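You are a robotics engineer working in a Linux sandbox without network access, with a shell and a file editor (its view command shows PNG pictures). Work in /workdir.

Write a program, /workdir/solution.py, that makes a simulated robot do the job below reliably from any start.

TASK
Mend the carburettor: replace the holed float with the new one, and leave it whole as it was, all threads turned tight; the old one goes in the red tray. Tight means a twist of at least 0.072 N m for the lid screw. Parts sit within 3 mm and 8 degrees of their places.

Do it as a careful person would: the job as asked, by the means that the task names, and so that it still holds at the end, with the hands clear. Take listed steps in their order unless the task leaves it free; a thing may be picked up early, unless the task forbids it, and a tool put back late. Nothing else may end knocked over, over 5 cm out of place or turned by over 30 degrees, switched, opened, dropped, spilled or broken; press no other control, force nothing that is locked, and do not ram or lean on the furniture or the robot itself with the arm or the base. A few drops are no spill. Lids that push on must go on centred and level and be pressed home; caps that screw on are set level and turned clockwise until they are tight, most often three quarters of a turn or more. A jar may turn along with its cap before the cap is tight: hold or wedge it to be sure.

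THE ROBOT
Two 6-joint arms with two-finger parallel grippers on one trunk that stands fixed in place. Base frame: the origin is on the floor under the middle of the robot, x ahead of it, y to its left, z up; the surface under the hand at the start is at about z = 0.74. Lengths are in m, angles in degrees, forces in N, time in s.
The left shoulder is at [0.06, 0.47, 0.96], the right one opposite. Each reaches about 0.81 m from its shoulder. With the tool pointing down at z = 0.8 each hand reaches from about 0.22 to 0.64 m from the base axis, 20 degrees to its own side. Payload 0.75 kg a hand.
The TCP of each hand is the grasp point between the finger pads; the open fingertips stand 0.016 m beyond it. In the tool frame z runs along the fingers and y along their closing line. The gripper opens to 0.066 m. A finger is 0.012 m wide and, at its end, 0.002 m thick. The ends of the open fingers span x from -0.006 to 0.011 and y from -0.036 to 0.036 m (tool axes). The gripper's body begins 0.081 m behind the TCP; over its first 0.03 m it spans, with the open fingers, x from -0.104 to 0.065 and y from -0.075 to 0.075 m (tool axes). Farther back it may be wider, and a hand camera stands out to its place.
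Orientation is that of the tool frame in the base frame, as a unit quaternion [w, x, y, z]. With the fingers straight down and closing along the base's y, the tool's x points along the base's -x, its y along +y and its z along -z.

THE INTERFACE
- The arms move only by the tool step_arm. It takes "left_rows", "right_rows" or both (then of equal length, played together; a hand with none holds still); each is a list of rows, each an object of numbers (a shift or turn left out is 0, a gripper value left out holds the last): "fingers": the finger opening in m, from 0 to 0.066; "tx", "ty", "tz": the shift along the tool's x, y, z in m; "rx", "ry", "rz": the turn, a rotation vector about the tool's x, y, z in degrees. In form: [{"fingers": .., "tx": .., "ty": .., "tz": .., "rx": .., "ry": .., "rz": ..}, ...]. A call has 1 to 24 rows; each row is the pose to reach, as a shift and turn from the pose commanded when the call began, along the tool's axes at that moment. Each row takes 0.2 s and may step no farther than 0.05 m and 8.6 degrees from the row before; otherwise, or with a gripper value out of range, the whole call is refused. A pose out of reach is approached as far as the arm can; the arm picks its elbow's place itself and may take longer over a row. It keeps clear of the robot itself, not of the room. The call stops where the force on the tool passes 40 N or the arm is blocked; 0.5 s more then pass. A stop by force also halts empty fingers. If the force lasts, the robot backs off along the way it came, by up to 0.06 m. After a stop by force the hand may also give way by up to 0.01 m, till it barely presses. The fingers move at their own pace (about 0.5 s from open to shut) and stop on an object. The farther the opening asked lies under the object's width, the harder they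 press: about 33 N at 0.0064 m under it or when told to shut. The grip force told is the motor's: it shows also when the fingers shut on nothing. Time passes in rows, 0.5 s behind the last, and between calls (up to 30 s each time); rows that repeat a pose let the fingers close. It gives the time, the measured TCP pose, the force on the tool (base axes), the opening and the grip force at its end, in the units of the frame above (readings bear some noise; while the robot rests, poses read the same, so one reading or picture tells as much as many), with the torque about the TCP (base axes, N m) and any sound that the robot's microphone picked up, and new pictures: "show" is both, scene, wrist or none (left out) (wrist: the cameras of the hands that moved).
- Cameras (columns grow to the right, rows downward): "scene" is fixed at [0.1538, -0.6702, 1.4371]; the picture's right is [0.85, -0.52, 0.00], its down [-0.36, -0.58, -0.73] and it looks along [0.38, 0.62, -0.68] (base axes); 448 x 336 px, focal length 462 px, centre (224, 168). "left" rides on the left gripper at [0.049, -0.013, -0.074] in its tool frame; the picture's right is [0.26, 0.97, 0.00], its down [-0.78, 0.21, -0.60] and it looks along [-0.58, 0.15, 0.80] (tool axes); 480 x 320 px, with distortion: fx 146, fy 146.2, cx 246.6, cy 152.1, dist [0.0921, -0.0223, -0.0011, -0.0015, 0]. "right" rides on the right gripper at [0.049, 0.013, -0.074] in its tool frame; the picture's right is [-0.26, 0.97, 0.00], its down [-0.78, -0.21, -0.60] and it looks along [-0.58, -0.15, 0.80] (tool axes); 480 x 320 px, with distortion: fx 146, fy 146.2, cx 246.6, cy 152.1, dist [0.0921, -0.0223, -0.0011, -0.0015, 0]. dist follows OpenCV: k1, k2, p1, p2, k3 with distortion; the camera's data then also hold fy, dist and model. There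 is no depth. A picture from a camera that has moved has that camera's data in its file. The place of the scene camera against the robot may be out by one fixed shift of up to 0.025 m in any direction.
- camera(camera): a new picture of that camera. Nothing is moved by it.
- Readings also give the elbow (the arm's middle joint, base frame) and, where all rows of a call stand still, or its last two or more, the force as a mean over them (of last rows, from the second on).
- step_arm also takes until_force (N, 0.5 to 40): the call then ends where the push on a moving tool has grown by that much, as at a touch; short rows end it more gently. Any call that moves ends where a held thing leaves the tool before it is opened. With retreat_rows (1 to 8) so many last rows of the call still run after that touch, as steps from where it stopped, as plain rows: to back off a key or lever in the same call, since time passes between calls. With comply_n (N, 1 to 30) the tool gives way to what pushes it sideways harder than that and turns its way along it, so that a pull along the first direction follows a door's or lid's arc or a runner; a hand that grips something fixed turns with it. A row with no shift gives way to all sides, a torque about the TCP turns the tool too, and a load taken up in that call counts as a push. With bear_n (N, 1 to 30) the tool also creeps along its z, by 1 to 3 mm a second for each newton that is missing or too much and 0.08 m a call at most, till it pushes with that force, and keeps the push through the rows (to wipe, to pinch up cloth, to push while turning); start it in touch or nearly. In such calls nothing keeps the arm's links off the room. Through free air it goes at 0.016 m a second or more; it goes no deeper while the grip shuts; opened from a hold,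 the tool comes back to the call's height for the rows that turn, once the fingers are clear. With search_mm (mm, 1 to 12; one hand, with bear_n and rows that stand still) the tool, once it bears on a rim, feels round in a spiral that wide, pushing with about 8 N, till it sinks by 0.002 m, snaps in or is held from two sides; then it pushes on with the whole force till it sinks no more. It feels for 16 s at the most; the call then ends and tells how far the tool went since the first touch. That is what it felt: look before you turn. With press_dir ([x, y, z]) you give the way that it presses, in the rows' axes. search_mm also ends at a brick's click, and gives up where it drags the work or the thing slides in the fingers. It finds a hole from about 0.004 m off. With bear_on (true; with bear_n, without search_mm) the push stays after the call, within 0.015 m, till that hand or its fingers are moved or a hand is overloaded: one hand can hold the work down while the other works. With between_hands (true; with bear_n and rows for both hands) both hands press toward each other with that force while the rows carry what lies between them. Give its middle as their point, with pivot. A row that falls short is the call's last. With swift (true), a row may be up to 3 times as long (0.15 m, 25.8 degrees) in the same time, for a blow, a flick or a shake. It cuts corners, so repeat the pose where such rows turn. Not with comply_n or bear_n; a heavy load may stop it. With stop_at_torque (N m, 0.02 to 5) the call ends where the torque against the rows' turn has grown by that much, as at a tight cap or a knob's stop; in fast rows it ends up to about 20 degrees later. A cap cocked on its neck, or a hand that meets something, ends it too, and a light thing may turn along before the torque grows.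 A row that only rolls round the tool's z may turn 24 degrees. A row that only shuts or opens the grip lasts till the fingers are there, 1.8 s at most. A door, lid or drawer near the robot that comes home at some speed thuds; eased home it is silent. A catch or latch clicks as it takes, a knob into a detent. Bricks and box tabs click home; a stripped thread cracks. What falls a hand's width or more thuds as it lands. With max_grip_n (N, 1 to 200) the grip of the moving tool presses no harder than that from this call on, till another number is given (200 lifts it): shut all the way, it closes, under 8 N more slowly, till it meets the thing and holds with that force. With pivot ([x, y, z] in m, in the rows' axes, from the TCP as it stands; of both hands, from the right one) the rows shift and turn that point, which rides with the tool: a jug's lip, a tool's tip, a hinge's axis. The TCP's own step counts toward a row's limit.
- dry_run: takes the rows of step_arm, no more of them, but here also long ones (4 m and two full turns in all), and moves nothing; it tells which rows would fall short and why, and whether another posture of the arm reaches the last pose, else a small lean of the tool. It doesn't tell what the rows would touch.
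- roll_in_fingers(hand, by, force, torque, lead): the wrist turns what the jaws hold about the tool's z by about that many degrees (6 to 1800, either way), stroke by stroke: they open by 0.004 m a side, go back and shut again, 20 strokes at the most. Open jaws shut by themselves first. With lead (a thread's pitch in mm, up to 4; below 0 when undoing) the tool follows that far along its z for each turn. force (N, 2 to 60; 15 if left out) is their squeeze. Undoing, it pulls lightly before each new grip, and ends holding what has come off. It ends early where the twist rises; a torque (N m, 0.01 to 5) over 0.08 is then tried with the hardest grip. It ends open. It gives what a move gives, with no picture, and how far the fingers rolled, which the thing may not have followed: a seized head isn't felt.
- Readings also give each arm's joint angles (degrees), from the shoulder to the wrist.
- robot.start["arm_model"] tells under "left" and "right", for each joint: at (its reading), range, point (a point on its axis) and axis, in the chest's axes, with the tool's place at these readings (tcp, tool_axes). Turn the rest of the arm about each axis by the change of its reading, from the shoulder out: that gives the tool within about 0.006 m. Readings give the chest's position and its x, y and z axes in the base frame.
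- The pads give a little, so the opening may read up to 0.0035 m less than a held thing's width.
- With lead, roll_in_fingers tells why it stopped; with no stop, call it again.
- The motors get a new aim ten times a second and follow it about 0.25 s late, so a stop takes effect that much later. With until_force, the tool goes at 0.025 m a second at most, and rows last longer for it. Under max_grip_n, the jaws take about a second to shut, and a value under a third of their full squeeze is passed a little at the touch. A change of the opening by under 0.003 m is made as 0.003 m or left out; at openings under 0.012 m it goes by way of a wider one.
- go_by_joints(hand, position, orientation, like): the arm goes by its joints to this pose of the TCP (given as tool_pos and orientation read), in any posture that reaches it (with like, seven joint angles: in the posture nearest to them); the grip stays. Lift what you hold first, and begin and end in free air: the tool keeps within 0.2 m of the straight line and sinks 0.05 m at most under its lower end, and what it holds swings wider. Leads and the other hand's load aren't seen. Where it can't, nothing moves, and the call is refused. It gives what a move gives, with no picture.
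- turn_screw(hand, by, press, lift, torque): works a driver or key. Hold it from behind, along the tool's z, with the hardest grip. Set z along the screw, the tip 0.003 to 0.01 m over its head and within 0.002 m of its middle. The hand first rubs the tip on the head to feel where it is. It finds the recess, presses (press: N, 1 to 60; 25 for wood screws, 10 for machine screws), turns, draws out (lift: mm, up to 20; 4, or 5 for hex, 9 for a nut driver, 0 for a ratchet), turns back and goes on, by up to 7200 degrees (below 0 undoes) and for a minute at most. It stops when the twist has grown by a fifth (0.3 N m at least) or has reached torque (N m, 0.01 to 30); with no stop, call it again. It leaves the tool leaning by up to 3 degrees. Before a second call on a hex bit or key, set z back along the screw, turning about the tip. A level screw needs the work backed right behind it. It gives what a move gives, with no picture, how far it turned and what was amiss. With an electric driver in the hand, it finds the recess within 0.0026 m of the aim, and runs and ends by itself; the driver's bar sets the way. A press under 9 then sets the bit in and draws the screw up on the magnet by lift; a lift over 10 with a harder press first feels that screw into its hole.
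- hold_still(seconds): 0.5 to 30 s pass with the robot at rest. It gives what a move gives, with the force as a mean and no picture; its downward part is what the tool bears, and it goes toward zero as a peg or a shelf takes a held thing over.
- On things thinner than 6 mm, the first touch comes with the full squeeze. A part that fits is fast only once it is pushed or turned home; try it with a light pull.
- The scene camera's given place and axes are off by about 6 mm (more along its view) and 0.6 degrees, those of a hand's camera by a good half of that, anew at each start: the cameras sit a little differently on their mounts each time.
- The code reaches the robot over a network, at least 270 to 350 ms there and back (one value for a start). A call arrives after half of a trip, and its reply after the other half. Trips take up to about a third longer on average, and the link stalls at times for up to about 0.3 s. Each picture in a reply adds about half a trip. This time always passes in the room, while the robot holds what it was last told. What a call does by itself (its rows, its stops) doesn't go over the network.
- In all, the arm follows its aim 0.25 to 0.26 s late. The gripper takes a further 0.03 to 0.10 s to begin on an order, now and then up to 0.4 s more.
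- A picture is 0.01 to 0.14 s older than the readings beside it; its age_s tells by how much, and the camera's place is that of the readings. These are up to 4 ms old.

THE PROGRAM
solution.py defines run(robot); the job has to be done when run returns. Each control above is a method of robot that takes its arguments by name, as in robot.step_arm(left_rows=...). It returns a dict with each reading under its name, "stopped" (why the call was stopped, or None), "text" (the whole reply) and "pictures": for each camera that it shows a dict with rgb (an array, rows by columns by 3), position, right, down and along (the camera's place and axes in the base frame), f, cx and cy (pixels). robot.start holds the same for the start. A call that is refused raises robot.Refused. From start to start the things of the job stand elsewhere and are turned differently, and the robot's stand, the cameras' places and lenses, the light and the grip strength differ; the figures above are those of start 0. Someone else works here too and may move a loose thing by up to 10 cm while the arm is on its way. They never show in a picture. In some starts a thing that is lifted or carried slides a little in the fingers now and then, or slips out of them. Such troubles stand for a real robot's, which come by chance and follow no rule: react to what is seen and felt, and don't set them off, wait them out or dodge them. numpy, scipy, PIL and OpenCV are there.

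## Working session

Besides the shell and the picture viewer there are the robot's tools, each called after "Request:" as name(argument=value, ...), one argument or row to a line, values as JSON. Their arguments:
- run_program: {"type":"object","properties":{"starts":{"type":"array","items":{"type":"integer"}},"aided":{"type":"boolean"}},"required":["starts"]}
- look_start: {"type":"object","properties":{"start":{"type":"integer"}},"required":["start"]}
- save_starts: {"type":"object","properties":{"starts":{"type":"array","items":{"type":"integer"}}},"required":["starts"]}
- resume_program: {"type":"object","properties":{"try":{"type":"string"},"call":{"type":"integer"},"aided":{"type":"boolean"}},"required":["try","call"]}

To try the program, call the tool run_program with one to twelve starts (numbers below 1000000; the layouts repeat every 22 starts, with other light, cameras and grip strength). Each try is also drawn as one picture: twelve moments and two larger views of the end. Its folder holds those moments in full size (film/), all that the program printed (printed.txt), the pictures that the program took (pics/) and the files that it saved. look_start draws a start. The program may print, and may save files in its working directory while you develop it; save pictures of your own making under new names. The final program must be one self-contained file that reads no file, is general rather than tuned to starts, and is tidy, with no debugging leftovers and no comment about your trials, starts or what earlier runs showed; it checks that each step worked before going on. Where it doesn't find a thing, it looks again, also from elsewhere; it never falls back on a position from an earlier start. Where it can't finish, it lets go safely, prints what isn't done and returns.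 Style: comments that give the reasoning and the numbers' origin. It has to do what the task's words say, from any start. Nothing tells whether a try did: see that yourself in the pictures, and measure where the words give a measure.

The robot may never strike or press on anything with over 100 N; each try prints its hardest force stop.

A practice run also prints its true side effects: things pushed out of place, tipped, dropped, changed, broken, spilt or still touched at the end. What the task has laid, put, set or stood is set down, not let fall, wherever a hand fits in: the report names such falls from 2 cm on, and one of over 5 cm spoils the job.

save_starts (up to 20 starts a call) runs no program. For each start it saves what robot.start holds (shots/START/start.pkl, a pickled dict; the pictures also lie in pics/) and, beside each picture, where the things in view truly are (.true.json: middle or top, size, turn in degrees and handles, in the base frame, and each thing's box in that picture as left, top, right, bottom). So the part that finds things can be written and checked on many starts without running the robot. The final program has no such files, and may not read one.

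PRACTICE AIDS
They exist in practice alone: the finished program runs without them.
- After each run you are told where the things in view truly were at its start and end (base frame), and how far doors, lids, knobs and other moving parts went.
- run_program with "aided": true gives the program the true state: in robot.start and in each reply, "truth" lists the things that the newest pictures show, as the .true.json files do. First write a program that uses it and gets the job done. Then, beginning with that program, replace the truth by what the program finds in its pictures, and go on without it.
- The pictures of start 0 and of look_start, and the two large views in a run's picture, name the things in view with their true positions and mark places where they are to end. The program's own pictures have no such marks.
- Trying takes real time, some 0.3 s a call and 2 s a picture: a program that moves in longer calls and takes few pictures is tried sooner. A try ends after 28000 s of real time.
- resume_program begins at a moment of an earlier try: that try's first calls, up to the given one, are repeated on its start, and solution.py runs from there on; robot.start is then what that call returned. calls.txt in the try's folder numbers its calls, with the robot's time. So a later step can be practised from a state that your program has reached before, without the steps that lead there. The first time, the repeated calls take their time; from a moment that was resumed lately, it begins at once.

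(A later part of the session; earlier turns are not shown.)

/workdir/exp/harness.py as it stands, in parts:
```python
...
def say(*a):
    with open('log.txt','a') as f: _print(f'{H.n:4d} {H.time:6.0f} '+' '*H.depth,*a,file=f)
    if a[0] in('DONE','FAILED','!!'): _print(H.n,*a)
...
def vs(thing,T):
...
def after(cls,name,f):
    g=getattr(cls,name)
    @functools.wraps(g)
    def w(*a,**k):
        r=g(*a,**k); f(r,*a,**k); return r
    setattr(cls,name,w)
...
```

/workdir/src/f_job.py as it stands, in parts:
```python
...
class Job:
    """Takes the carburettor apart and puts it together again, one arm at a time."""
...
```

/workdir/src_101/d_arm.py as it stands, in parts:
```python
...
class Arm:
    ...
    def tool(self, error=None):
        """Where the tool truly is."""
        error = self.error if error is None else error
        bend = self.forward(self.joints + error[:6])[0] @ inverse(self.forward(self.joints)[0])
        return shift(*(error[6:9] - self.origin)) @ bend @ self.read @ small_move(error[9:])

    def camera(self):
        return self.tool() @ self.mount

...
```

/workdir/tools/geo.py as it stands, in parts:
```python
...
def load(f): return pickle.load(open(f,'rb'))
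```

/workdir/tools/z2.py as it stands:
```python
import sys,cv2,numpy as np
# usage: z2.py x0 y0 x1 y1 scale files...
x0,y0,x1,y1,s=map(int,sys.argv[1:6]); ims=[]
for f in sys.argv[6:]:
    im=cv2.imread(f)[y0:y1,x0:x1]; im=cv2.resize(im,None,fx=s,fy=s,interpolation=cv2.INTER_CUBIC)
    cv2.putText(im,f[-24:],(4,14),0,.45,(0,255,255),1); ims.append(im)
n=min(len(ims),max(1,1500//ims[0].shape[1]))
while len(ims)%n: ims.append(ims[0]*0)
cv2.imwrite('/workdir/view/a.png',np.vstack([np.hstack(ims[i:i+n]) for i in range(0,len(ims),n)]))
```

Request:
run_program(
  starts=[138,139,140,141,142,143,144,145,146,147,20,21],
)

```text
start 138: the program ran to its end; ended at 1699 s after 669 calls; force stops 0; side effects: none; picture: runs/101_start138/film.png
truly, at the start (base frame, m): new float middle [0.519, 0.017, 0.766], turned -140.0 degrees; float chamber lid middle [0.483, -0.19, 0.821], turned -90.0 degrees; red tray top [0.4, -0.051, 0.744], turned -120.0 degrees; red tray middle [0.4, -0.051, 0.751], turned 60.0 degrees; cross screwdriver middle [0.337, -0.268, 0.755], turned 58.0 degrees; screw block middle [0.488, -0.352, 0.746], turned -100.0 degrees
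truly, at the end (base frame, m): new float middle [0.484, -0.19, 0.795], turned -157.0 degrees; float chamber lid middle [0.483, -0.19, 0.821], turned -91.0 degrees; lid screw middle [0.483, -0.159, 0.806], turned -165.0 degrees; holed float middle [0.401, -0.049, 0.77], turned -73.0 degrees; red tray top [0.4, -0.051, 0.744], turned -120.0 degrees; cross screwdriver middle [0.337, -0.268, 0.755], turned 58.0 degrees; finned head middle [0.398, -0.55, 0.755], turned -90.0 degrees; screw block middle [0.487, -0.354, 0.746], turned -99.0 degrees; head nut middle [0.326, -0.66, 0.754], turned -90.0 degrees; brass washer middle [0.378, -0.66, 0.757], turned -90.0 degrees; head nut middle [0.326, -0.707, 0.754], turned -90.0 degrees; brass washer middle [0.378, -0.707, 0.757], turned -90.0 degrees; new barrel middle [0.556, -0.565, 0.778], turned -90.0 degrees; red tray middle [0.4, -0.051, 0.751], turned 60.0 degrees
Trying again: the new float was not where it had been.
The carburettor is mended.

start 139: the program ran to its end; ended at 1732 s after 675 calls; force stops 0; side effects: none; picture: runs/101_start139/film.png
truly, at the start (base frame, m): new float middle [0.617, 0.058, 0.766], turned 25.0 degrees; float chamber lid middle [0.483, -0.09, 0.821], turned -90.0 degrees; red tray top [0.366, 0.057, 0.744], turned 88.0 degrees; cross screwdriver middle [0.374, -0.161, 0.755], turned 83.0 degrees; red tray middle [0.366, 0.057, 0.751], turned -92.0 degrees; screw block middle [0.526, -0.196, 0.746], turned -84.0 degrees; finned head middle [0.398, -0.45, 0.755], turned -90.0 degrees; new barrel middle [0.556, -0.465, 0.778], turned -90.0 degrees; carburettor leaflet middle [0.789, -0.089, 0.873], turned -96.0 degrees
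truly, at the end (base frame, m): new float middle [0.484, -0.089, 0.795], turned -24.0 degrees; float chamber lid middle [0.483, -0.089, 0.821], turned -92.0 degrees; holed float middle [0.368, 0.057, 0.77], turned -72.0 degrees; red tray top [0.366, 0.057, 0.744], turned 88.0 degrees; finned head middle [0.398, -0.45, 0.755], turned -90.0 degrees; head nut middle [0.326, -0.56, 0.754], turned -90.0 degrees; brass washer middle [0.378, -0.56, 0.757], turned -90.0 degrees; head nut middle [0.326, -0.607, 0.754], turned -90.0 degrees; cross screwdriver middle [0.374, -0.161, 0.755], turned 83.0 degrees; brass washer middle [0.378, -0.607, 0.757], turned -90.0 degrees; head nut middle [0.326, -0.654, 0.754], turned -90.0 degrees; brass washer middle [0.378, -0.654, 0.757], turned -90.0 degrees; new barrel middle [0.556, -0.465, 0.778], turned -90.0 degrees; head nut middle [0.326, -0.701, 0.754], turned -90.0 degrees; small parts board middle [0.353, -0.685, 0.751], turned -90.0 degrees; brass washer middle [0.378, -0.701, 0.757], turned -90.0 degrees
The carburettor is mended.

start 140: the program ran to its end; ended at 2126 s after 715 calls; force stops 0; side effects: none; picture: runs/101_start140/film.png
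truly, at the start (base frame, m): new float middle [0.493, 0.046, 0.766], turned 97.0 degrees; float chamber lid middle [0.483, -0.09, 0.821], turned -90.0 degrees; red tray top [0.359, 0.021, 0.744], turned -118.0 degrees; cross screwdriver middle [0.339, -0.184, 0.755], turned 60.0 degrees; red tray middle [0.359, 0.021, 0.751], turned 62.0 degrees; screw block middle [0.492, -0.29, 0.746], turned -101.0 degrees; finned head middle [0.398, -0.45, 0.755], turned -90.0 degrees; new barrel middle [0.556, -0.465, 0.778], turned -90.0 degrees; brass washer middle [0.378, -0.56, 0.757], turned -90.0 degrees
truly, at the end (base frame, m): new float middle [0.483, -0.09, 0.795], turned 87.0 degrees; float chamber lid middle [0.483, -0.09, 0.821], turned -91.0 degrees; holed float middle [0.361, 0.024, 0.77], turned -76.0 degrees; red tray top [0.359, 0.021, 0.744], turned -118.0 degrees; finned head middle [0.398, -0.45, 0.755], turned -90.0 degrees; head nut middle [0.326, -0.56, 0.754], turned -90.0 degrees; cross screwdriver middle [0.339, -0.184, 0.755], turned 60.0 degrees; brass washer middle [0.378, -0.56, 0.757], turned -90.0 degrees; head nut middle [0.326, -0.607, 0.754], turned -90.0 degrees; brass washer middle [0.378, -0.607, 0.757], turned -90.0 degrees; screw block middle [0.49, -0.291, 0.746], turned -101.0 degrees; head nut middle [0.326, -0.654, 0.754], turned -90.0 degrees; new piston middle [0.483, -0.575, 0.762], turned -90.0 degrees; brass washer middle [0.378, -0.654, 0.757], turned -90.0 degrees; new barrel middle [0.556, -0.465, 0.778], turned -90.0 degrees; head nut middle [0.326, -0.701, 0.754], turned -90.0 degrees
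The carburettor is mended.

start 141: the program ran to its end; ended at 1941 s after 722 calls; force stops 0; side effects: none; picture: runs/101_start141/film.png
truly, at the start (base frame, m): new float middle [0.572, -0.024, 0.766], turned 83.0 degrees; float chamber lid middle [0.533, -0.19, 0.821], turned -90.0 degrees; red tray top [0.475, -0.029, 0.744], turned -103.0 degrees; cross screwdriver middle [0.422, -0.289, 0.755], turned 73.0 degrees; red tray middle [0.475, -0.029, 0.751], turned 77.0 degrees; screw block middle [0.607, -0.324, 0.746], turned -87.0 degrees
truly, at the end (base frame, m): new float middle [0.534, -0.19, 0.795], turned 71.0 degrees; float chamber lid middle [0.533, -0.19, 0.821], turned -91.0 degrees; holed float middle [0.476, -0.027, 0.77], turned -74.0 degrees; red tray top [0.475, -0.029, 0.744], turned -103.0 degrees; cross screwdriver middle [0.422, -0.289, 0.755], turned 73.0 degrees; finned head middle [0.448, -0.55, 0.755], turned -90.0 degrees; head nut middle [0.376, -0.66, 0.754], turned -90.0 degrees; head nut middle [0.376, -0.707, 0.754], turned -90.0 degrees
The carburettor is mended.

start 142: the program ran to its end; ended at 2060 s after 876 calls; force stops 1, the hardest at 40 N; side effects: none; picture: runs/101_start142/film.png
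truly, at the start (base frame, m): new float middle [0.54, 0.077, 0.766], turned 150.0 degrees; float chamber lid middle [0.483, -0.09, 0.821], turned -90.0 degrees; red tray top [0.371, 0.002, 0.744], turned 77.0 degrees; red tray middle [0.371, 0.002, 0.751], turned -103.0 degrees; cross screwdriver middle [0.423, -0.265, 0.755], turned 71.0 degrees; finned head middle [0.398, -0.45, 0.755], turned -90.0 degrees; screw block middle [0.572, -0.255, 0.746], turned -97.0 degrees
truly, at the end (base frame, m): new float middle [0.484, -0.089, 0.795], turned 103.0 degrees; float chamber lid middle [0.483, -0.09, 0.821], turned -91.0 degrees; holed float middle [0.371, 0.005, 0.77], turned -78.0 degrees; red tray top [0.371, 0.002, 0.744], turned 77.0 degrees; finned head middle [0.398, -0.45, 0.755], turned -90.0 degrees; head nut middle [0.326, -0.56, 0.754], turned -90.0 degrees; cross screwdriver middle [0.423, -0.265, 0.755], turned 71.0 degrees; head nut middle [0.326, -0.607, 0.754], turned -90.0 degrees; head nut middle [0.326, -0.654, 0.754], turned -90.0 degrees; brass washer middle [0.378, -0.654, 0.757], turned -90.0 degrees; new barrel middle [0.556, -0.465, 0.778], turned -90.0 degrees; head nut middle [0.326, -0.701, 0.754], turned -90.0 degrees; small parts board middle [0.353, -0.685, 0.751], turned -90.0 degrees; brass washer middle [0.378, -0.701, 0.757], turned -90.0 degrees; screw block middle [0.573, -0.254, 0.746], turned -97.0 degrees
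Trying again: the lid will not go in.
Trying again: the lid will not go in.
Trying again: the lid will not go in.
Trying again: the lid will not go in.
The carburettor is mended.

start 143: the program ran to its end; ended at 1848 s after 675 calls; force stops 0; side effects: none; picture: runs/101_start143/film.png
truly, at the start (base frame, m): new float middle [0.317, -0.061, 0.766], turned -46.0 degrees; float chamber lid middle [0.433, -0.09, 0.821], turned -90.0 degrees; lid screw middle [0.433, -0.121, 0.806], turned -90.0 degrees; red tray top [0.417, 0.066, 0.744], turned 55.0 degrees; red tray middle [0.417, 0.066, 0.751], turned -125.0 degrees; cross screwdriver middle [0.32, -0.228, 0.755], turned 58.0 degrees; screw block middle [0.453, -0.25, 0.746], turned -63.0 degrees; finned head middle [0.348, -0.45, 0.755], turned -90.0 degrees; new barrel middle [0.506, -0.465, 0.778], turned -90.0 degrees; carburettor leaflet middle [0.697, -0.111, 0.873], turned -84.0 degrees; brass washer middle [0.328, -0.56, 0.757], turned -90.0 degrees
truly, at the end (base frame, m): new float middle [0.434, -0.089, 0.795], turned -59.0 degrees; float chamber lid middle [0.433, -0.09, 0.821], turned -90.0 degrees; lid screw middle [0.433, -0.059, 0.806], turned -93.0 degrees; lid screw middle [0.433, -0.121, 0.806], turned 51.0 degrees; holed float middle [0.417, 0.065, 0.77], turned -79.0 degrees; red tray top [0.417, 0.066, 0.744], turned 55.0 degrees; finned head middle [0.348, -0.45, 0.755], turned -90.0 degrees; cross screwdriver middle [0.32, -0.228, 0.755], turned 58.0 degrees; head nut middle [0.276, -0.56, 0.754], turned -90.0 degrees; brass washer middle [0.328, -0.56, 0.757], turned -90.0 degrees; head nut middle [0.276, -0.607, 0.754], turned -90.0 degrees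; brass washer middle [0.328, -0.607, 0.757], turned -90.0 degrees; screw block middle [0.451, -0.25, 0.746], turned -62.0 degrees; new barrel middle [0.506, -0.465, 0.778], turned -90.0 degrees; head nut middle [0.276, -0.654, 0.754], turned -90.0 degrees; brass washer middle [0.328, -0.654, 0.757], turned -90.0 degrees
The carburettor is mended.

start 144: the program ran to its end; ended at 1700 s after 646 calls; force stops 0; side effects: none; picture: runs/101_start144/film.png
truly, at the start (base frame, m): new float middle [0.529, 0.043, 0.766], turned 55.0 degrees; float chamber lid middle [0.433, -0.09, 0.821], turned -90.0 degrees; lid screw middle [0.433, -0.121, 0.806], turned -90.0 degrees; red tray top [0.383, 0.063, 0.744], turned 168.0 degrees; red tray middle [0.383, 0.063, 0.751], turned -12.0 degrees; cross screwdriver middle [0.321, -0.212, 0.755], turned 67.0 degrees; screw block middle [0.521, -0.232, 0.746], turned -67.0 degrees; finned head middle [0.348, -0.45, 0.755], turned -90.0 degrees; carburettor leaflet middle [0.694, -0.087, 0.873], turned -87.0 degrees; new barrel middle [0.506, -0.465, 0.778], turned -90.0 degrees
truly, at the end (base frame, m): new float middle [0.434, -0.09, 0.795], turned 5.0 degrees; float chamber lid middle [0.433, -0.09, 0.821], turned -91.0 degrees; lid screw middle [0.433, -0.059, 0.806], turned -46.0 degrees; holed float middle [0.384, 0.064, 0.77], turned -72.0 degrees; red tray top [0.383, 0.063, 0.744], turned 168.0 degrees; finned head middle [0.348, -0.45, 0.755], turned -90.0 degrees; cross screwdriver middle [0.321, -0.212, 0.755], turned 67.0 degrees; head nut middle [0.276, -0.56, 0.754], turned -90.0 degrees; brass washer middle [0.328, -0.56, 0.757], turned -90.0 degrees; head nut middle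 [0.276, -0.607, 0.754], turned -90.0 degrees; brass washer middle [0.328, -0.607, 0.757], turned -90.0 degrees; new barrel middle [0.506, -0.465, 0.778], turned -90.0 degrees; new piston middle [0.433, -0.575, 0.762], turned -90.0 degrees; head nut middle [0.276, -0.654, 0.754], turned -90.0 degrees; brass washer middle [0.328, -0.654, 0.757], turned -90.0 degrees; screw block middle [0.521, -0.232, 0.746], turned -67.0 degrees
Trying again: the lid slipped out of the fingers.
The carburettor is mended.

start 145: the program ran to its end; ended at 2114 s after 735 calls; force stops 0; side effects: none; picture: runs/101_start145/film.png
truly, at the start (base frame, m): new float middle [0.371, -0.114, 0.766], turned 22.0 degrees; float chamber lid middle [0.483, -0.14, 0.821], turned -90.0 degrees; red tray top [0.476, 0.031, 0.744], turned 92.0 degrees; red tray middle [0.476, 0.031, 0.751], turned -88.0 degrees; cross screwdriver middle [0.357, -0.294, 0.755], turned 60.0 degrees; screw block middle [0.504, -0.308, 0.746], turned -92.0 degrees; finned head middle [0.398, -0.5, 0.755], turned -90.0 degrees; carburettor leaflet middle [0.706, -0.132, 0.873], turned -85.0 degrees
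truly, at the end (base frame, m): new float middle [0.484, -0.14, 0.795], turned 11.0 degrees; float chamber lid middle [0.483, -0.14, 0.821], turned -91.0 degrees; holed float middle [0.479, 0.033, 0.77], turned -81.0 degrees; red tray top [0.476, 0.031, 0.744], turned 92.0 degrees; cross screwdriver middle [0.357, -0.294, 0.755], turned 60.0 degrees; finned head middle [0.398, -0.5, 0.755], turned -90.0 degrees; head nut middle [0.326, -0.61, 0.754], turned -90.0 degrees; screw block middle [0.505, -0.309, 0.746], turned -91.0 degrees; head nut middle [0.326, -0.657, 0.754], turned -90.0 degrees; brass washer middle [0.378, -0.657, 0.757], turned -90.0 degrees; new barrel middle [0.556, -0.515, 0.778], turned -90.0 degrees; head nut middle [0.326, -0.704, 0.754], turned -90.0 degrees; brass washer middle [0.378, -0.704, 0.757], turned -90.0 degrees; small parts board middle [0.353, -0.735, 0.751], turned -90.0 degrees; head nut middle [0.326, -0.751, 0.754], turned -90.0 degrees
The carburettor is mended.

start 146: the program ran to its end; ended at 1763 s after 652 calls; force stops 0; side effects: none; picture: runs/101_start146/film.png
truly, at the start (base frame, m): new float middle [0.429, 0.113, 0.766], turned -40.0 degrees; float chamber lid middle [0.433, -0.09, 0.821], turned -90.0 degrees; lid screw middle [0.433, -0.059, 0.806], turned -90.0 degrees; lid screw middle [0.433, -0.121, 0.806], turned -90.0 degrees; red tray top [0.296, 0.039, 0.744], turned 89.0 degrees; red tray middle [0.296, 0.039, 0.751], turned -91.0 degrees; cross screwdriver middle [0.343, -0.249, 0.755], turned 83.0 degrees; screw block middle [0.445, -0.28, 0.746], turned -72.0 degrees; carburettor leaflet middle [0.644, -0.131, 0.873], turned -94.0 degrees; finned head middle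 [0.348, -0.45, 0.755], turned -90.0 degrees
truly, at the end (base frame, m): new float middle [0.434, -0.088, 0.795], turned -87.0 degrees; float chamber lid middle [0.433, -0.09, 0.821], turned -91.0 degrees; holed float middle [0.297, 0.044, 0.77], turned -70.0 degrees; red tray top [0.296, 0.039, 0.744], turned 89.0 degrees; finned head middle [0.348, -0.45, 0.755], turned -90.0 degrees; cross screwdriver middle [0.343, -0.249, 0.755], turned 83.0 degrees; head nut middle [0.276, -0.56, 0.754], turned -90.0 degrees; brass washer middle [0.328, -0.56, 0.757], turned -90.0 degrees; screw block middle [0.445, -0.281, 0.746], turned -70.0 degrees; head nut middle [0.276, -0.607, 0.754], turned -90.0 degrees; brass washer middle [0.328, -0.607, 0.757], turned -90.0 degrees; new barrel middle [0.506, -0.465, 0.778], turned -90.0 degrees; new piston middle [0.433, -0.575, 0.762], turned -90.0 degrees; head nut middle [0.276, -0.654, 0.754], turned -90.0 degrees; brass washer middle [0.328, -0.654, 0.757], turned -90.0 degrees; small parts board middle [0.303, -0.685, 0.751], turned -90.0 degrees
The carburettor is mended.

start 147: the program ran to its end; ended at 2421 s after 853 calls; force stops 0; side effects: none; picture: runs/101_start147/film.png
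truly, at the start (base frame, m): new float middle [0.531, 0.012, 0.766], turned 96.0 degrees; float chamber lid middle [0.483, -0.19, 0.821], turned -90.0 degrees; red tray top [0.414, -0.041, 0.744], turned -149.0 degrees; red tray middle [0.414, -0.041, 0.751], turned 31.0 degrees; cross screwdriver middle [0.422, -0.351, 0.755], turned 54.0 degrees; screw block middle [0.535, -0.324, 0.746], turned -96.0 degrees; finned head middle [0.398, -0.55, 0.755], turned -90.0 degrees; new barrel middle [0.556, -0.565, 0.778], turned -90.0 degrees; carburettor leaflet middle [0.693, -0.199, 0.873], turned -86.0 degrees; brass washer middle [0.378, -0.66, 0.757], turned -90.0 degrees; head nut middle [0.326, -0.66, 0.754], turned -90.0 degrees; new piston middle [0.483, -0.675, 0.762], turned -90.0 degrees
truly, at the end (base frame, m): new float middle [0.484, -0.19, 0.795], turned 82.0 degrees; float chamber lid middle [0.483, -0.19, 0.821], turned -91.0 degrees; holed float middle [0.413, -0.041, 0.77], turned -73.0 degrees; red tray top [0.414, -0.041, 0.744], turned -149.0 degrees; cross screwdriver middle [0.422, -0.351, 0.755], turned 54.0 degrees; finned head middle [0.398, -0.55, 0.755], turned -90.0 degrees; head nut middle [0.326, -0.66, 0.754], turned -90.0 degrees; brass washer middle [0.378, -0.66, 0.757], turned -90.0 degrees; screw block middle [0.537, -0.324, 0.746], turned -96.0 degrees; head nut middle [0.326, -0.707, 0.754], turned -90.0 degrees; brass washer middle [0.378, -0.707, 0.757], turned -90.0 degrees; new barrel middle [0.556, -0.565, 0.778], turned -90.0 degrees
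Trying again: the lid was not where it had been.
The carburettor is mended.

start 20: the program ran to its end; ended at 2052 s after 736 calls; force stops 0; side effects: none; picture: runs/101_start20/film.png
truly, at the start (base frame, m): new float middle [0.421, -0.122, 0.766], turned 15.0 degrees; float chamber lid middle [0.433, 0.01, 0.821], turned -90.0 degrees; red tray top [0.393, 0.164, 0.744], turned -127.0 degrees; cross screwdriver middle [0.315, -0.032, 0.755], turned 64.0 degrees; screw block middle [0.493, -0.14, 0.746], turned -102.0 degrees; red tray middle [0.393, 0.164, 0.751], turned 53.0 degrees; finned head middle [0.348, -0.35, 0.755], turned -90.0 degrees; new barrel middle [0.506, -0.365, 0.778], turned -90.0 degrees; brass washer middle [0.328, -0.46, 0.757], turned -90.0 degrees; head nut middle [0.276, -0.46, 0.754], turned -90.0 degrees; new piston middle [0.433, -0.475, 0.762], turned -90.0 degrees; carburettor leaflet middle [0.702, 0.016, 0.873], turned -95.0 degrees
truly, at the end (base frame, m): float chamber lid middle [0.433, 0.01, 0.821], turned -90.0 degrees; lid screw middle [0.433, 0.041, 0.806], turned -91.0 degrees; lid screw middle [0.433, -0.021, 0.806], turned 42.0 degrees; holed float middle [0.393, 0.163, 0.77], turned -83.0 degrees; red tray top [0.393, 0.164, 0.744], turned -127.0 degrees; head nut middle [0.276, -0.46, 0.754], turned -90.0 degrees; finned head middle [0.348, -0.35, 0.755], turned -90.0 degrees; brass washer middle [0.328, -0.46, 0.757], turned -90.0 degrees; head nut middle [0.276, -0.507, 0.754], turned -90.0 degrees; brass washer middle [0.328, -0.507, 0.757], turned -90.0 degrees; head nut middle [0.276, -0.554, 0.754], turned -90.0 degrees; brass washer middle [0.328, -0.554, 0.757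], turned -90.0 degrees; new piston middle [0.433, -0.475, 0.762], turned -90.0 degrees; head nut middle [0.276, -0.601, 0.754], turned -90.0 degrees; small parts board middle [0.303, -0.585, 0.751], turned -90.0 degrees; brass washer middle [0.328, -0.601, 0.757], turned -90.0 degrees
The carburettor is mended.

start 21: the program ran to its end; ended at 1738 s after 668 calls; force stops 0; side effects: none; picture: runs/101_start21/film.png
truly, at the start (base frame, m): new float middle [0.53, -0.009, 0.766], turned 176.0 degrees; float chamber lid middle [0.483, -0.14, 0.821], turned -90.0 degrees; red tray top [0.414, 0.022, 0.744], turned -172.0 degrees; red tray middle [0.414, 0.022, 0.751], turned 8.0 degrees; cross screwdriver middle [0.345, -0.194, 0.755], turned 56.0 degrees; screw block middle [0.574, -0.276, 0.746], turned -115.0 degrees; finned head middle [0.398, -0.5, 0.755], turned -90.0 degrees; carburettor leaflet middle [0.745, -0.214, 0.873], turned -83.0 degrees
truly, at the end (base frame, m): float chamber lid middle [0.483, -0.14, 0.821], turned -91.0 degrees; holed float middle [0.414, 0.026, 0.77], turned -74.0 degrees; red tray top [0.414, 0.022, 0.744], turned -172.0 degrees; finned head middle [0.398, -0.5, 0.755], turned -90.0 degrees; cross screwdriver middle [0.345, -0.194, 0.755], turned 56.0 degrees; head nut middle [0.326, -0.61, 0.754], turned -90.0 degrees; brass washer middle [0.378, -0.61, 0.757], turned -90.0 degrees; head nut middle [0.326, -0.657, 0.754], turned -90.0 degrees; brass washer middle [0.378, -0.657, 0.757], turned -90.0 degrees; new barrel middle [0.556, -0.515, 0.778], turned -90.0 degrees; head nut middle [0.326, -0.704, 0.754], turned -90.0 degrees; brass washer middle [0.378, -0.704, 0.757], turned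 -90.0 degrees; screw block middle [0.576, -0.275, 0.746], turned -114.0 degrees; small parts board middle [0.353, -0.735, 0.751], turned -90.0 degrees; head nut middle [0.326, -0.751, 0.754], turned -90.0 degrees
Trying again: the lid slipped out of the fingers.
The carburettor is mended.
```

```bash
cd /workdir; cp solution.py solution_101.py; ls runs/101_start142; ls runs/101_start142/pics | grep png | tr '\n' ' '; cat runs/101_start142/printed.txt; grep -v "step_arm$\|camera$" runs/101_start142/calls.txt | head; cat runs/101_start142/pics/$(ls runs/101_start142/pics | grep json | tail -1)
```

```text
calls.txt
film
film.png
pics
printed.txt
solution.py
000_left.png 000_right.png 000_scene.png 005_right.png 007_right.png 010_right.png 011_right.png 013_right.png 016_right.png 020_right.png 022_right.png 025_right.png 027_right.png 030_right.png 037_right.png 042_right.png 047_right.png 052_right.png 092_right.png 132_right.png 135_right.png 145_right.png 148_right.png 152_right.png 156_right.png 161_right.png 195_right.png 205_right.png 246_right.png 250_right.png 257_right.png 259_right.png 268_right.png 270_right.png 279_right.png 281_right.png 289_right.png 291_right.png 298_right.png 303_left.png 305_left.png 307_left.png 308_left.png 310_left.png 313_left.png 316_left.png 319_left.png 321_left.png 328_left.png 331_left.png 333_left.png 342_right.png 344_right.png 353_right.png 355_right.png 363_right.png 368_right.png 370_right.png 378_right.png 380_right.png 384_right.png 386_right.png 391_right.png 393_right.png 397_right.png 399_right.png 407_right.png 411_right.png 416_right.png 418_right.png 424_right.png 426_right.png 434_right.png 437_right.png 442_right.png 444_right.png 449_right.png 451_right.png 455_right.png 457_right.png 467_right.png 469_right.png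 475_right.png 477_right.png 485_right.png 488_right.png 492_right.png 494_right.png 498_right.png 500_right.png 505_right.png 507_right.png 517_right.png 519_right.png 525_right.png 527_right.png 535_right.png 537_right.png 541_right.png 543_right.png 548_right.png 550_right.png 555_right.png 557_right.png 566_right.png 568_right.png 574_right.png 577_right.png 585_right.png 587_right.png 592_right.png 594_right.png 598_right.png 600_right.png 604_right.png 606_right.png 614_right.png 618_right.png 620_right.png 622_right.png 628_right.png 631_right.png 641_right.png 646_right.png 648_right.png 650_right.png 653_right.png 656_right.png 662_right.png 665_right.png 675_right.png 680_right.png 723_right.png 808_right.png 812_right.png 814_right.png 856_right.png 941_right.png Trying again: the lid will not go in.
Trying again: the lid will not go in.
Trying again: the lid will not go in.
Trying again: the lid will not go in.
The carburettor is mended.
{"position": [0.4623, -0.1004, 0.9137], "right": [-0.9608, 0.2623, -0.0898], "down": [0.1508, 0.7662, 0.6246], "along": [0.2326, 0.5866, -0.7758], "f": 146.0, "cx": 246.6, "cy": 152.1, "fy": 146.2, "dist": [0.0921, -0.0223, -0.0011, -0.0015, 0], "model": "radial", "age_s": 0.024}
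```

View /workdir/runs/101_start21/film.png

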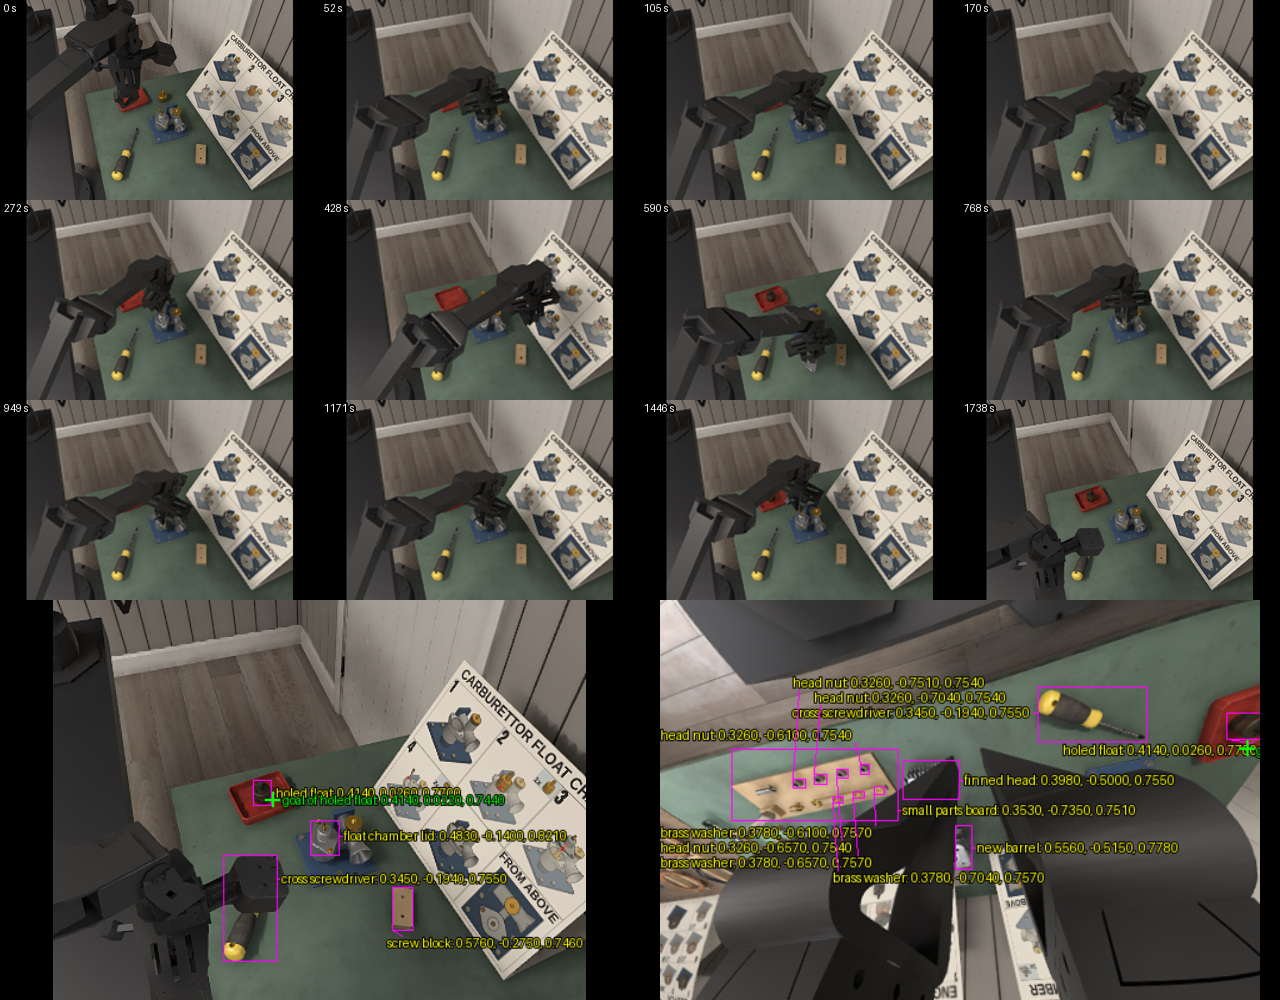

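```bash
cd /workdir && P=runs/101_start142/pics; ./py tools/z2.py 160 30 325 190 3 $P/363_right.png $P/370_right.png $P/378_right.png $P/380_right.png $P/386_right.png $P/444_right.png $P/494_right.png $P/543_right.png $P/606_right.png; cp view/a.png view/b.png
cat > tools/t30.py <<'E'
import glob,sys,cv2,numpy as np
rows=[]
for d in sorted(glob.glob(f'runs/{sys.argv[1]}_*')):
    fs=sorted(glob.glob(d+'/pics/*.png'),key=lambda f:int(f.split('/')[-1].split('_')[0])); n=np.array([int(f.split('/')[-1].split('_')[0]) for f in fs])
    import json
    ys=[json.load(open(f[:-3]+'json'))['position'][1] for f in fs]
    k=len(fs)-1; hand=fs[k].split('_')[-1]
    while fs[k].split('_')[-1]==hand and abs(ys[k]-ys[-1])<.04: k-=1
    ims=[]
    for f in (fs[k],fs[-1]):
        im=cv2.imread(f); c=im[70:150,200:290]; c=cv2.resize(c,None,fx=2.7,fy=2.7,interpolation=cv2.INTER_CUBIC)
        cv2.putText(c,d.split('_')[-1]+' '+f.split('/')[-1][:-4],(3,14),0,.45,(0,255,255),1); ims.append(c)
    rows.append(np.hstack(ims))
while len(rows)%3: rows.append(rows[0]*0)
cv2.imwrite('view/a.png',np.vstack([np.hstack(rows[i:i+3]) for i in range(0,len(rows),3)]))
E
./py tools/t30.py 101; sed -n 108,215p src/e_things.py
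```

```text
    def locate(self, arm, picture, reaches):
        """Learn the arm's true pose from the carburettor, which is bolted down."""
        if self.lid.seated:
            return arm.locate(picture, BODY + moved(LID, self.lid.pose), self.solids(arm, self.lid), reaches)
        return arm.locate(picture, BODY, self.solids(arm), reaches)

    def look(self, arm):
        """Take a picture, and learn from it where the arm is and where the bench is bare."""
        picture = arm.look()
        picture.located = any(self.locate(arm, picture, reaches).used for reaches in ((4, 3, 2), (9, 6, 4, 3, 2)))
        picture.masks = colour_masks(picture, arm.camera())
        if arm.tool()[2, 3] > 0.13:
            self.map_bare(arm, picture)
        return picture

    def find_carburettor(self, arm):
        """Put the work frame on the blue patch that has the carburettor's outline.

        The engine's base and the leaflet's drawings are blue too, but fail the outline.
        """
        picture, camera = arm.look(), arm.camera()
        blue = colour_masks(picture, camera)["blue"]
        best, most, origins = None, 40, [arm.origin]
        for plate, length, width in patches(picture, camera, blue, 0.005, gap=9):
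            if 0.07 < length < 0.2 and width > 0.04:
                origins.append(arm.origin + (plate[:3, 3] - BODY[0].points.mean(0)) * (1, 1, 0))
        for origin in origins:
            trial = copy.copy(arm)
            trial.origin = origin
            fit = self.locate(trial, picture, (12, 8, 5, 3, 2))
            if fit.used and fit.matched > most:
                best, most = trial, fit.matched
        if best:
            arm.origin, arm.error, arm.doubt = best.origin, best.error, best.doubt
        return best is not None

    def fit_thing(self, arm, picture, thing, guess, reaches):
        """The pose of a thing near a guess and how much outline bears it out; None if it isn't there."""
        # The arm's idea of the bench's height and level is better than what a small outline tells of them.
        spread, needed, share = [0.005, 0.005, 0.15, 8 * MM, 8 * MM, 0.3 * MM], 12, 0.6
        if thing.dropped:  # with more freedom, wrong poses fit more easily
            spread, needed, share = [0.1, 0.1, 0.3, 5 * MM, 5 * MM, 1.5 * MM], 18, 0.7
        riders = [screw for screw in self.screws if screw.in_block] if thing is self.block else []
        others, to_camera = self.surroundings(arm, thing, *riders), inverse(arm.camera())
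        if self.in_tray(guess):
            others = [(TRAY_BOTTOM if solid in TRAY else solid, T) for solid, T in others]

        def place(v):
            return shift(*v[3:]) @ guess @ small_move(v * (1, 1, 1, 0, 0, 0))

        fit = fit_model(picture, thing.solids, lambda v: to_camera @ place(v), spread, others, reaches)
        scene = [(solid, to_camera @ place(fit.values)) for solid in thing.solids] + others
        if fit.matched >= needed and fit.share >= share and colour_share(picture, scene, len(thing.solids)) >= 0.55:
            return place(fit.values), fit.matched * fit.share ** 2
        return None

    def guesses(self, arm, picture, thing):
        """Poses in which a thing might make the patches of its colour."""
        long_way = 90 * (thing.size[1] > thing.size[0] + MM)
        mask = picture.masks[thing.solids[0].colour]
        for floor, extent in [(0, self.EXTENT)] + [(RIM * MM, 0.04)] * thing.dropped:
            for patch, length, width in patches(picture, arm.camera(), mask, floor + thing.size[2] / 2):
                sizes = np.array([length, width]) / np.sort(thing.size[:2])[::-1]
                if 0.6 < sizes.min() and sizes.max() < 2.2 and np.linalg.norm(patch[:2, 3]) < extent:
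                    yaw = thing.yaw + wrap(yaw_of(patch) - long_way - thing.yaw, 180)
                    lying = [turn("z", heading) @ turn("y", 90) @ shift(z=-0.4 * thing.size[2])
                             for heading in range(0, 360, 30)]
                    for T in [turn("z", yaw)] + lying * thing.dropped:
                        yield self.resting(thing, shift(*patch[:3, 3]) @ T, floor)

    def dropped_lid_guesses(self, arm, picture):
        """The poses of the lid that best cover the grey round a speck of brass, which may be its nipple.

        Much on the bench is grey, and the lid may lie right against it.
        """
        # On its side the lid rests on its boss and a straight edge of its flange.
        upright = [turn("z", self.lid.yaw + yaw) for yaw in range(-90, 90, 15)]
        lying = [turn("z", heading) @ turn("y", 121) @ turn("z", roll)
                 for heading in range(0, 360, 15) for roll in (-32, 0, 32)]
        poses = [self.resting(self.lid, T) for T in upright + lying]
        poses = np.array(poses + [SEAT @ T for T in upright] * (self.in_chamber(arm, picture) is self.lid))
        nipples, camera = poses[:, :3] @ np.r_[NIPPLE.points.mean(0), 1], arm.camera()
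        light = picture.rgb.mean(2)
        grey = picture.masks["grey"] & (light > 0.7 * np.median(light[picture.masks["bench"]]))
        best = []
        for ray in picture.rays(brass_specks(picture, grey)) @ camera[:3, :3].T:
            guesses = []
            for T, nipple in zip(poses, nipples):
                T = shift(*camera[:3, 3] + ray * (nipple[2] - camera[2, 3]) / ray[2] - nipple) @ T
                if ray[2] < 0 and np.linalg.norm(T[:2, 3]) < (self.EXTENT if T[2, 3] < 0.04 else 0.025):
                    guesses.append((shape_score(picture, grey, LID[:-1], inverse(camera) @ T), T))
            best += sorted(guesses, key=lambda guess: -guess[0])[:4]
        best = [T for _, T in sorted(best, key=lambda guess: -guess[0])[:16]]
        return [self.resting(self.lid, T) if T[2, 3] < 0.04 else T for T in best]

    def in_chamber(self, arm, picture):
        """Which thing shows in the chamber's mouth, by its colour against that of the flange; None if it is empty."""
        points = MM * np.array([ring(radius, RIM) for radius in (21, 14, 10, 6)])
        pixels = picture.project(apply(inverse(arm.camera()), points))
        if not picture.shows(pixels).all() or first_hits(picture.rays(pixels[-1]), arm.fingers())[0].max() >= 0:
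            return None
        colours = picture.sample(pixels)
        light, yellow = colours.mean(2), -chroma(colours)[..., 1]
        yellower = np.percentile(yellow[1:], 65) - np.median(yellow[0])
        if yellower > 0.11:  # bare metal gives about 0, the tarnished float 0.2, the new one over 0.5
            return self.new_float if yellower > 0.45 else self.old_float
        return self.lid if np.median(light[1:]) > 0.6 * np.median(light[0]) else None
```

View /workdir/view/a.png

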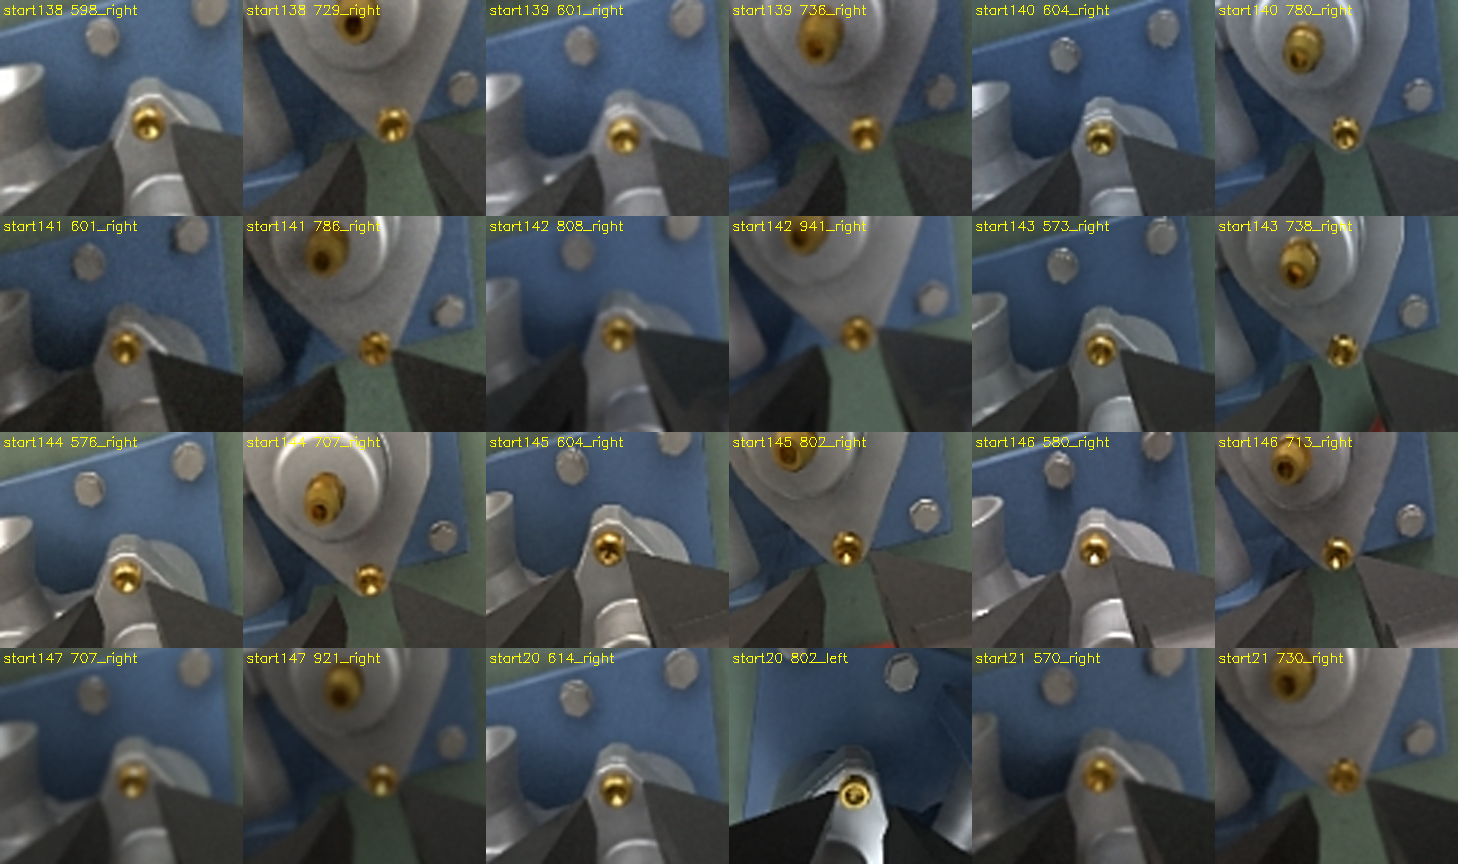

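View /workdir/view/b.png

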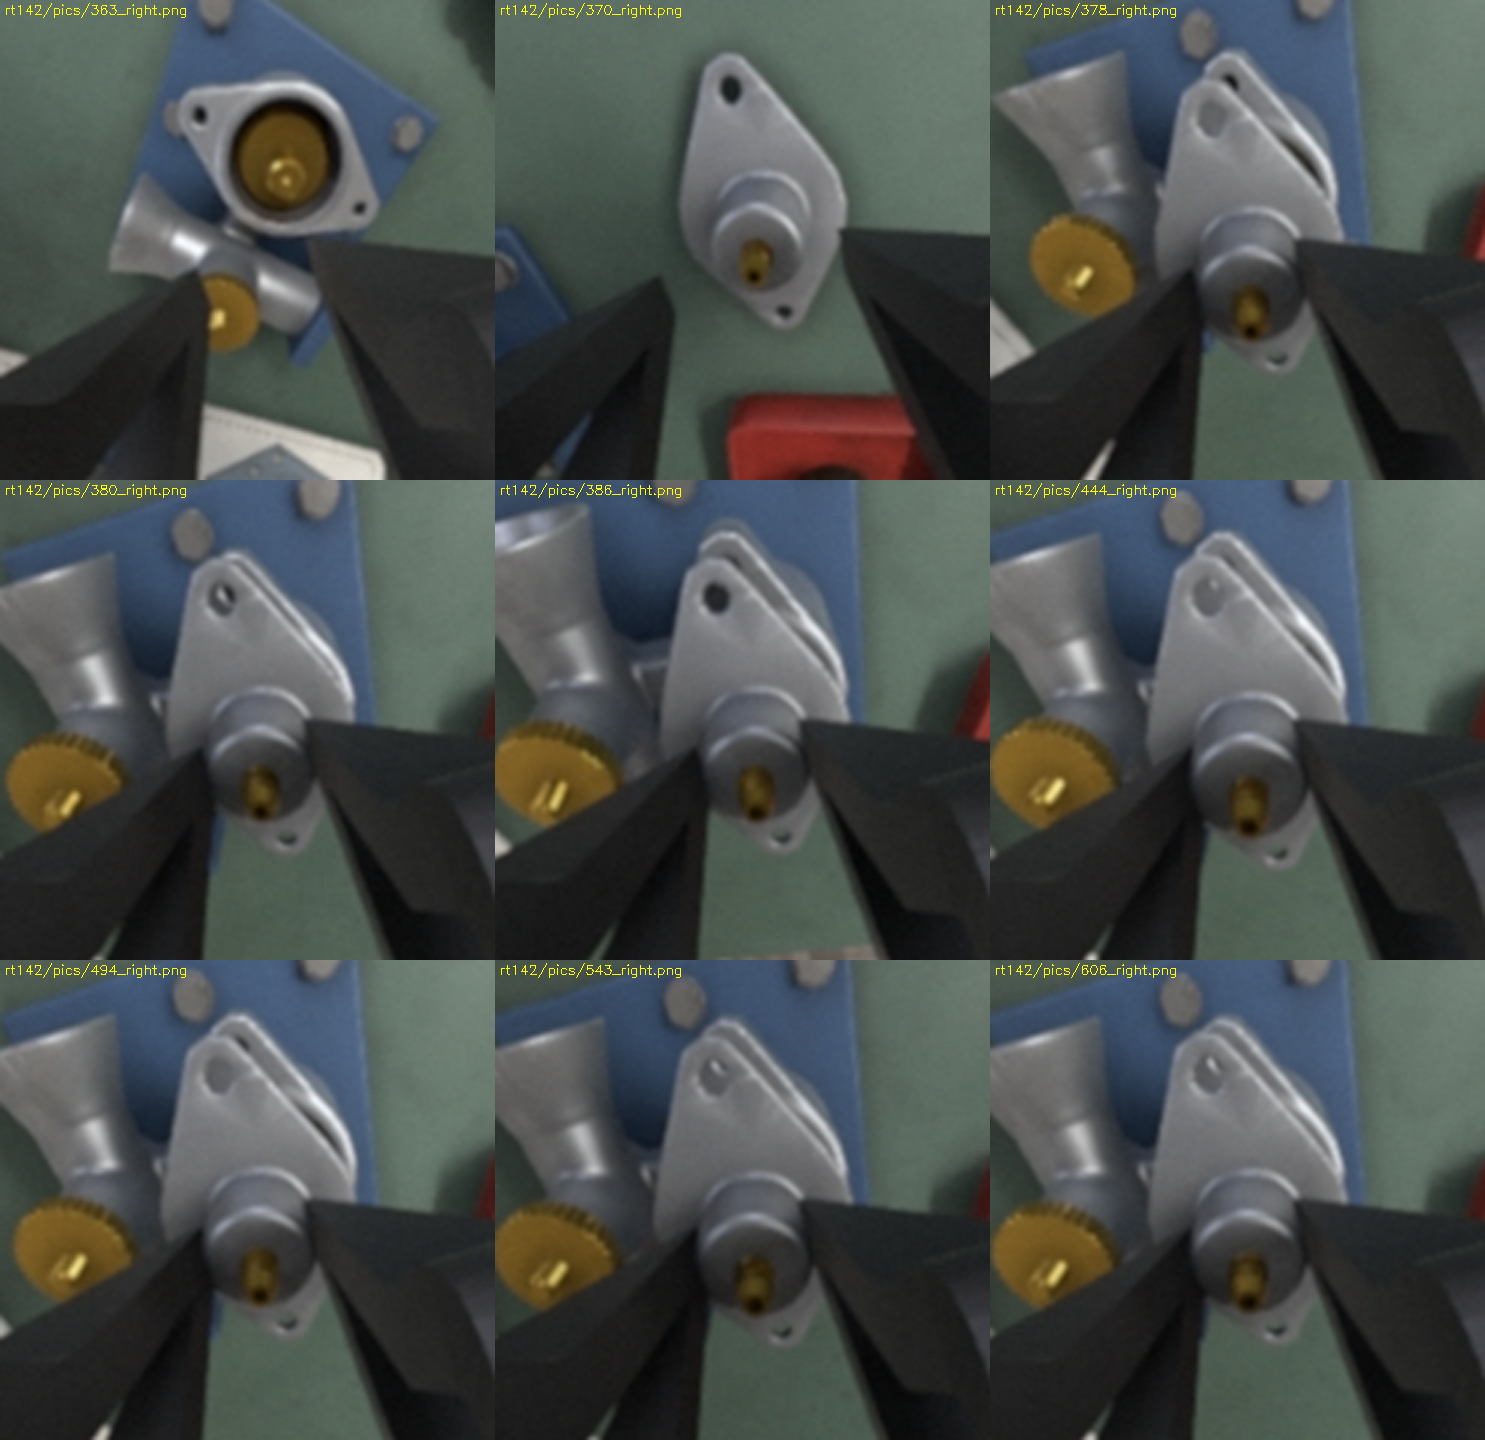

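```bash
cd /workdir && cat > exp/lw.py <<'E'

def on_low(r,j,arm,T):
    if arm.held is j.bench.lid:
        arm.robot.camera(camera=arm.hand); say('LANDED',vs(arm.held,arm.tool()@arm.held.hold))
after(Job,'lower',on_low)
_persist=Job.persist
def persist(j,step,*a):
    return step(*a) if step.__name__=='replace_lid' else _persist(j,step,*a)
Job.persist=persist
E
python tools/mk.py STOP=7 lw; grep -n "def fit_hold" -A24 src/e_things.py; grep -n "def spot_lid" -A28 src/e_things.py
```

```text
249:    def fit_hold(self, arm, picture):
250-        """Measure how the held thing sits in the fingers. The pads leave it free to slide and to tip between them."""
251-        thing = arm.held
252-        about = shift(*thing.pad)
253-        # Tipping and sliding along the line of sight look much alike, so it counts
254-        # as upright as it was picked up unless that leaves the outline unexplained.
255-        stages = [(0.015, (3, 2, 2)), (0.3, (8, 5, 3, 2, 2))]
256-        others, needed = self.surroundings(arm, thing), 15
257-        if thing is self.lid:
258-            stages, needed = [(tipping, (6,) + reaches) for tipping, reaches in stages], 30
259-
260-        def hold(v):
261-            return about @ small_move(v) @ inverse(about) @ thing.hold
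262-
263-        for tipping, reaches in stages:
264-            spread = [0.003, tipping, 0.12 if thing is self.lid else 0.01, 2 * MM, 0.3 * MM, 1.2 * MM]
265-            fit = fit_model(picture, thing.solids, lambda v: inverse(arm.mount) @ hold(v), spread, others, reaches, 2.0)
266-            if fit.matched >= needed and fit.share >= 0.6:
267-                thing.hold = hold(fit.values)
268-                return True
269-        return False
270-
271-    def spot_lid(self, arm):
272-        """Measure how the lid lies on the chamber, to about a degree; returns whether it lies flat."""
273-        picture, lid, fits = arm.look(), self.lid, []
271:    def spot_lid(self, arm):
272-        """Measure how the lid lies on the chamber, to about a degree; returns whether it lies flat."""
273-        picture, lid, fits = arm.look(), self.lid, []
274-        spread = [0.05, 0.05, 0.15, 1.5 * MM, 1.5 * MM, 2 * MM]
275-        lid.seated, last = False, lid.pose
276-        for yaw in (0, -12, 12, -24, 24, -36, 36):
277-            trial, lid.pose = copy.copy(arm), SEAT @ turn("z", yaw)
278-            if self.locate(trial, picture, (6, 4, 3, 2)).used:
279-                seen = inverse(trial.camera()) @ lid.pose
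280-                fit = fit_model(picture, LID, lambda v: seen @ small_move(v), spread,
281-                                self.surroundings(trial, lid), (7, 4, 3, 2, 2))
282-                fits.append((fit.share * (fit.matched >= 25), turn("z", yaw) @ small_move(fit.values), trial))
283-                if fits[-1][0] > 0.9:
284-                    break
285-        share, off, trial = max(fits, key=lambda fit: fit[0], default=(0, None, None))
286-        lid.seated, lid.pose = True, last
287-        if share < 0.6:
288-            return False
289-        arm.error, arm.doubt = trial.error, trial.doubt
290-        flat = tilt_of(off) < 3 and np.linalg.norm(off[:3, 3]) < 2 * MM
291-        lid.pose = SEAT @ (turn("z", yaw_of(off)) if flat else off)
292-        return flat
293-
294-    def head_lift(self, arm, picture, hole):
295-        """How far a screw's head stands over the mouth of a hole; None if there is no head."""
296-        poses = [hole @ shift(x=x, z=z) for x in MM * np.arange(-1.5, 1.6, 0.3) for z in MM * np.arange(-3, 9, 0.2)]
297-        T = match_screw(picture, arm.camera(), poses, 0.0)
298-        return None if T is None else T[2, 3] - hole[2, 3]
299-
```

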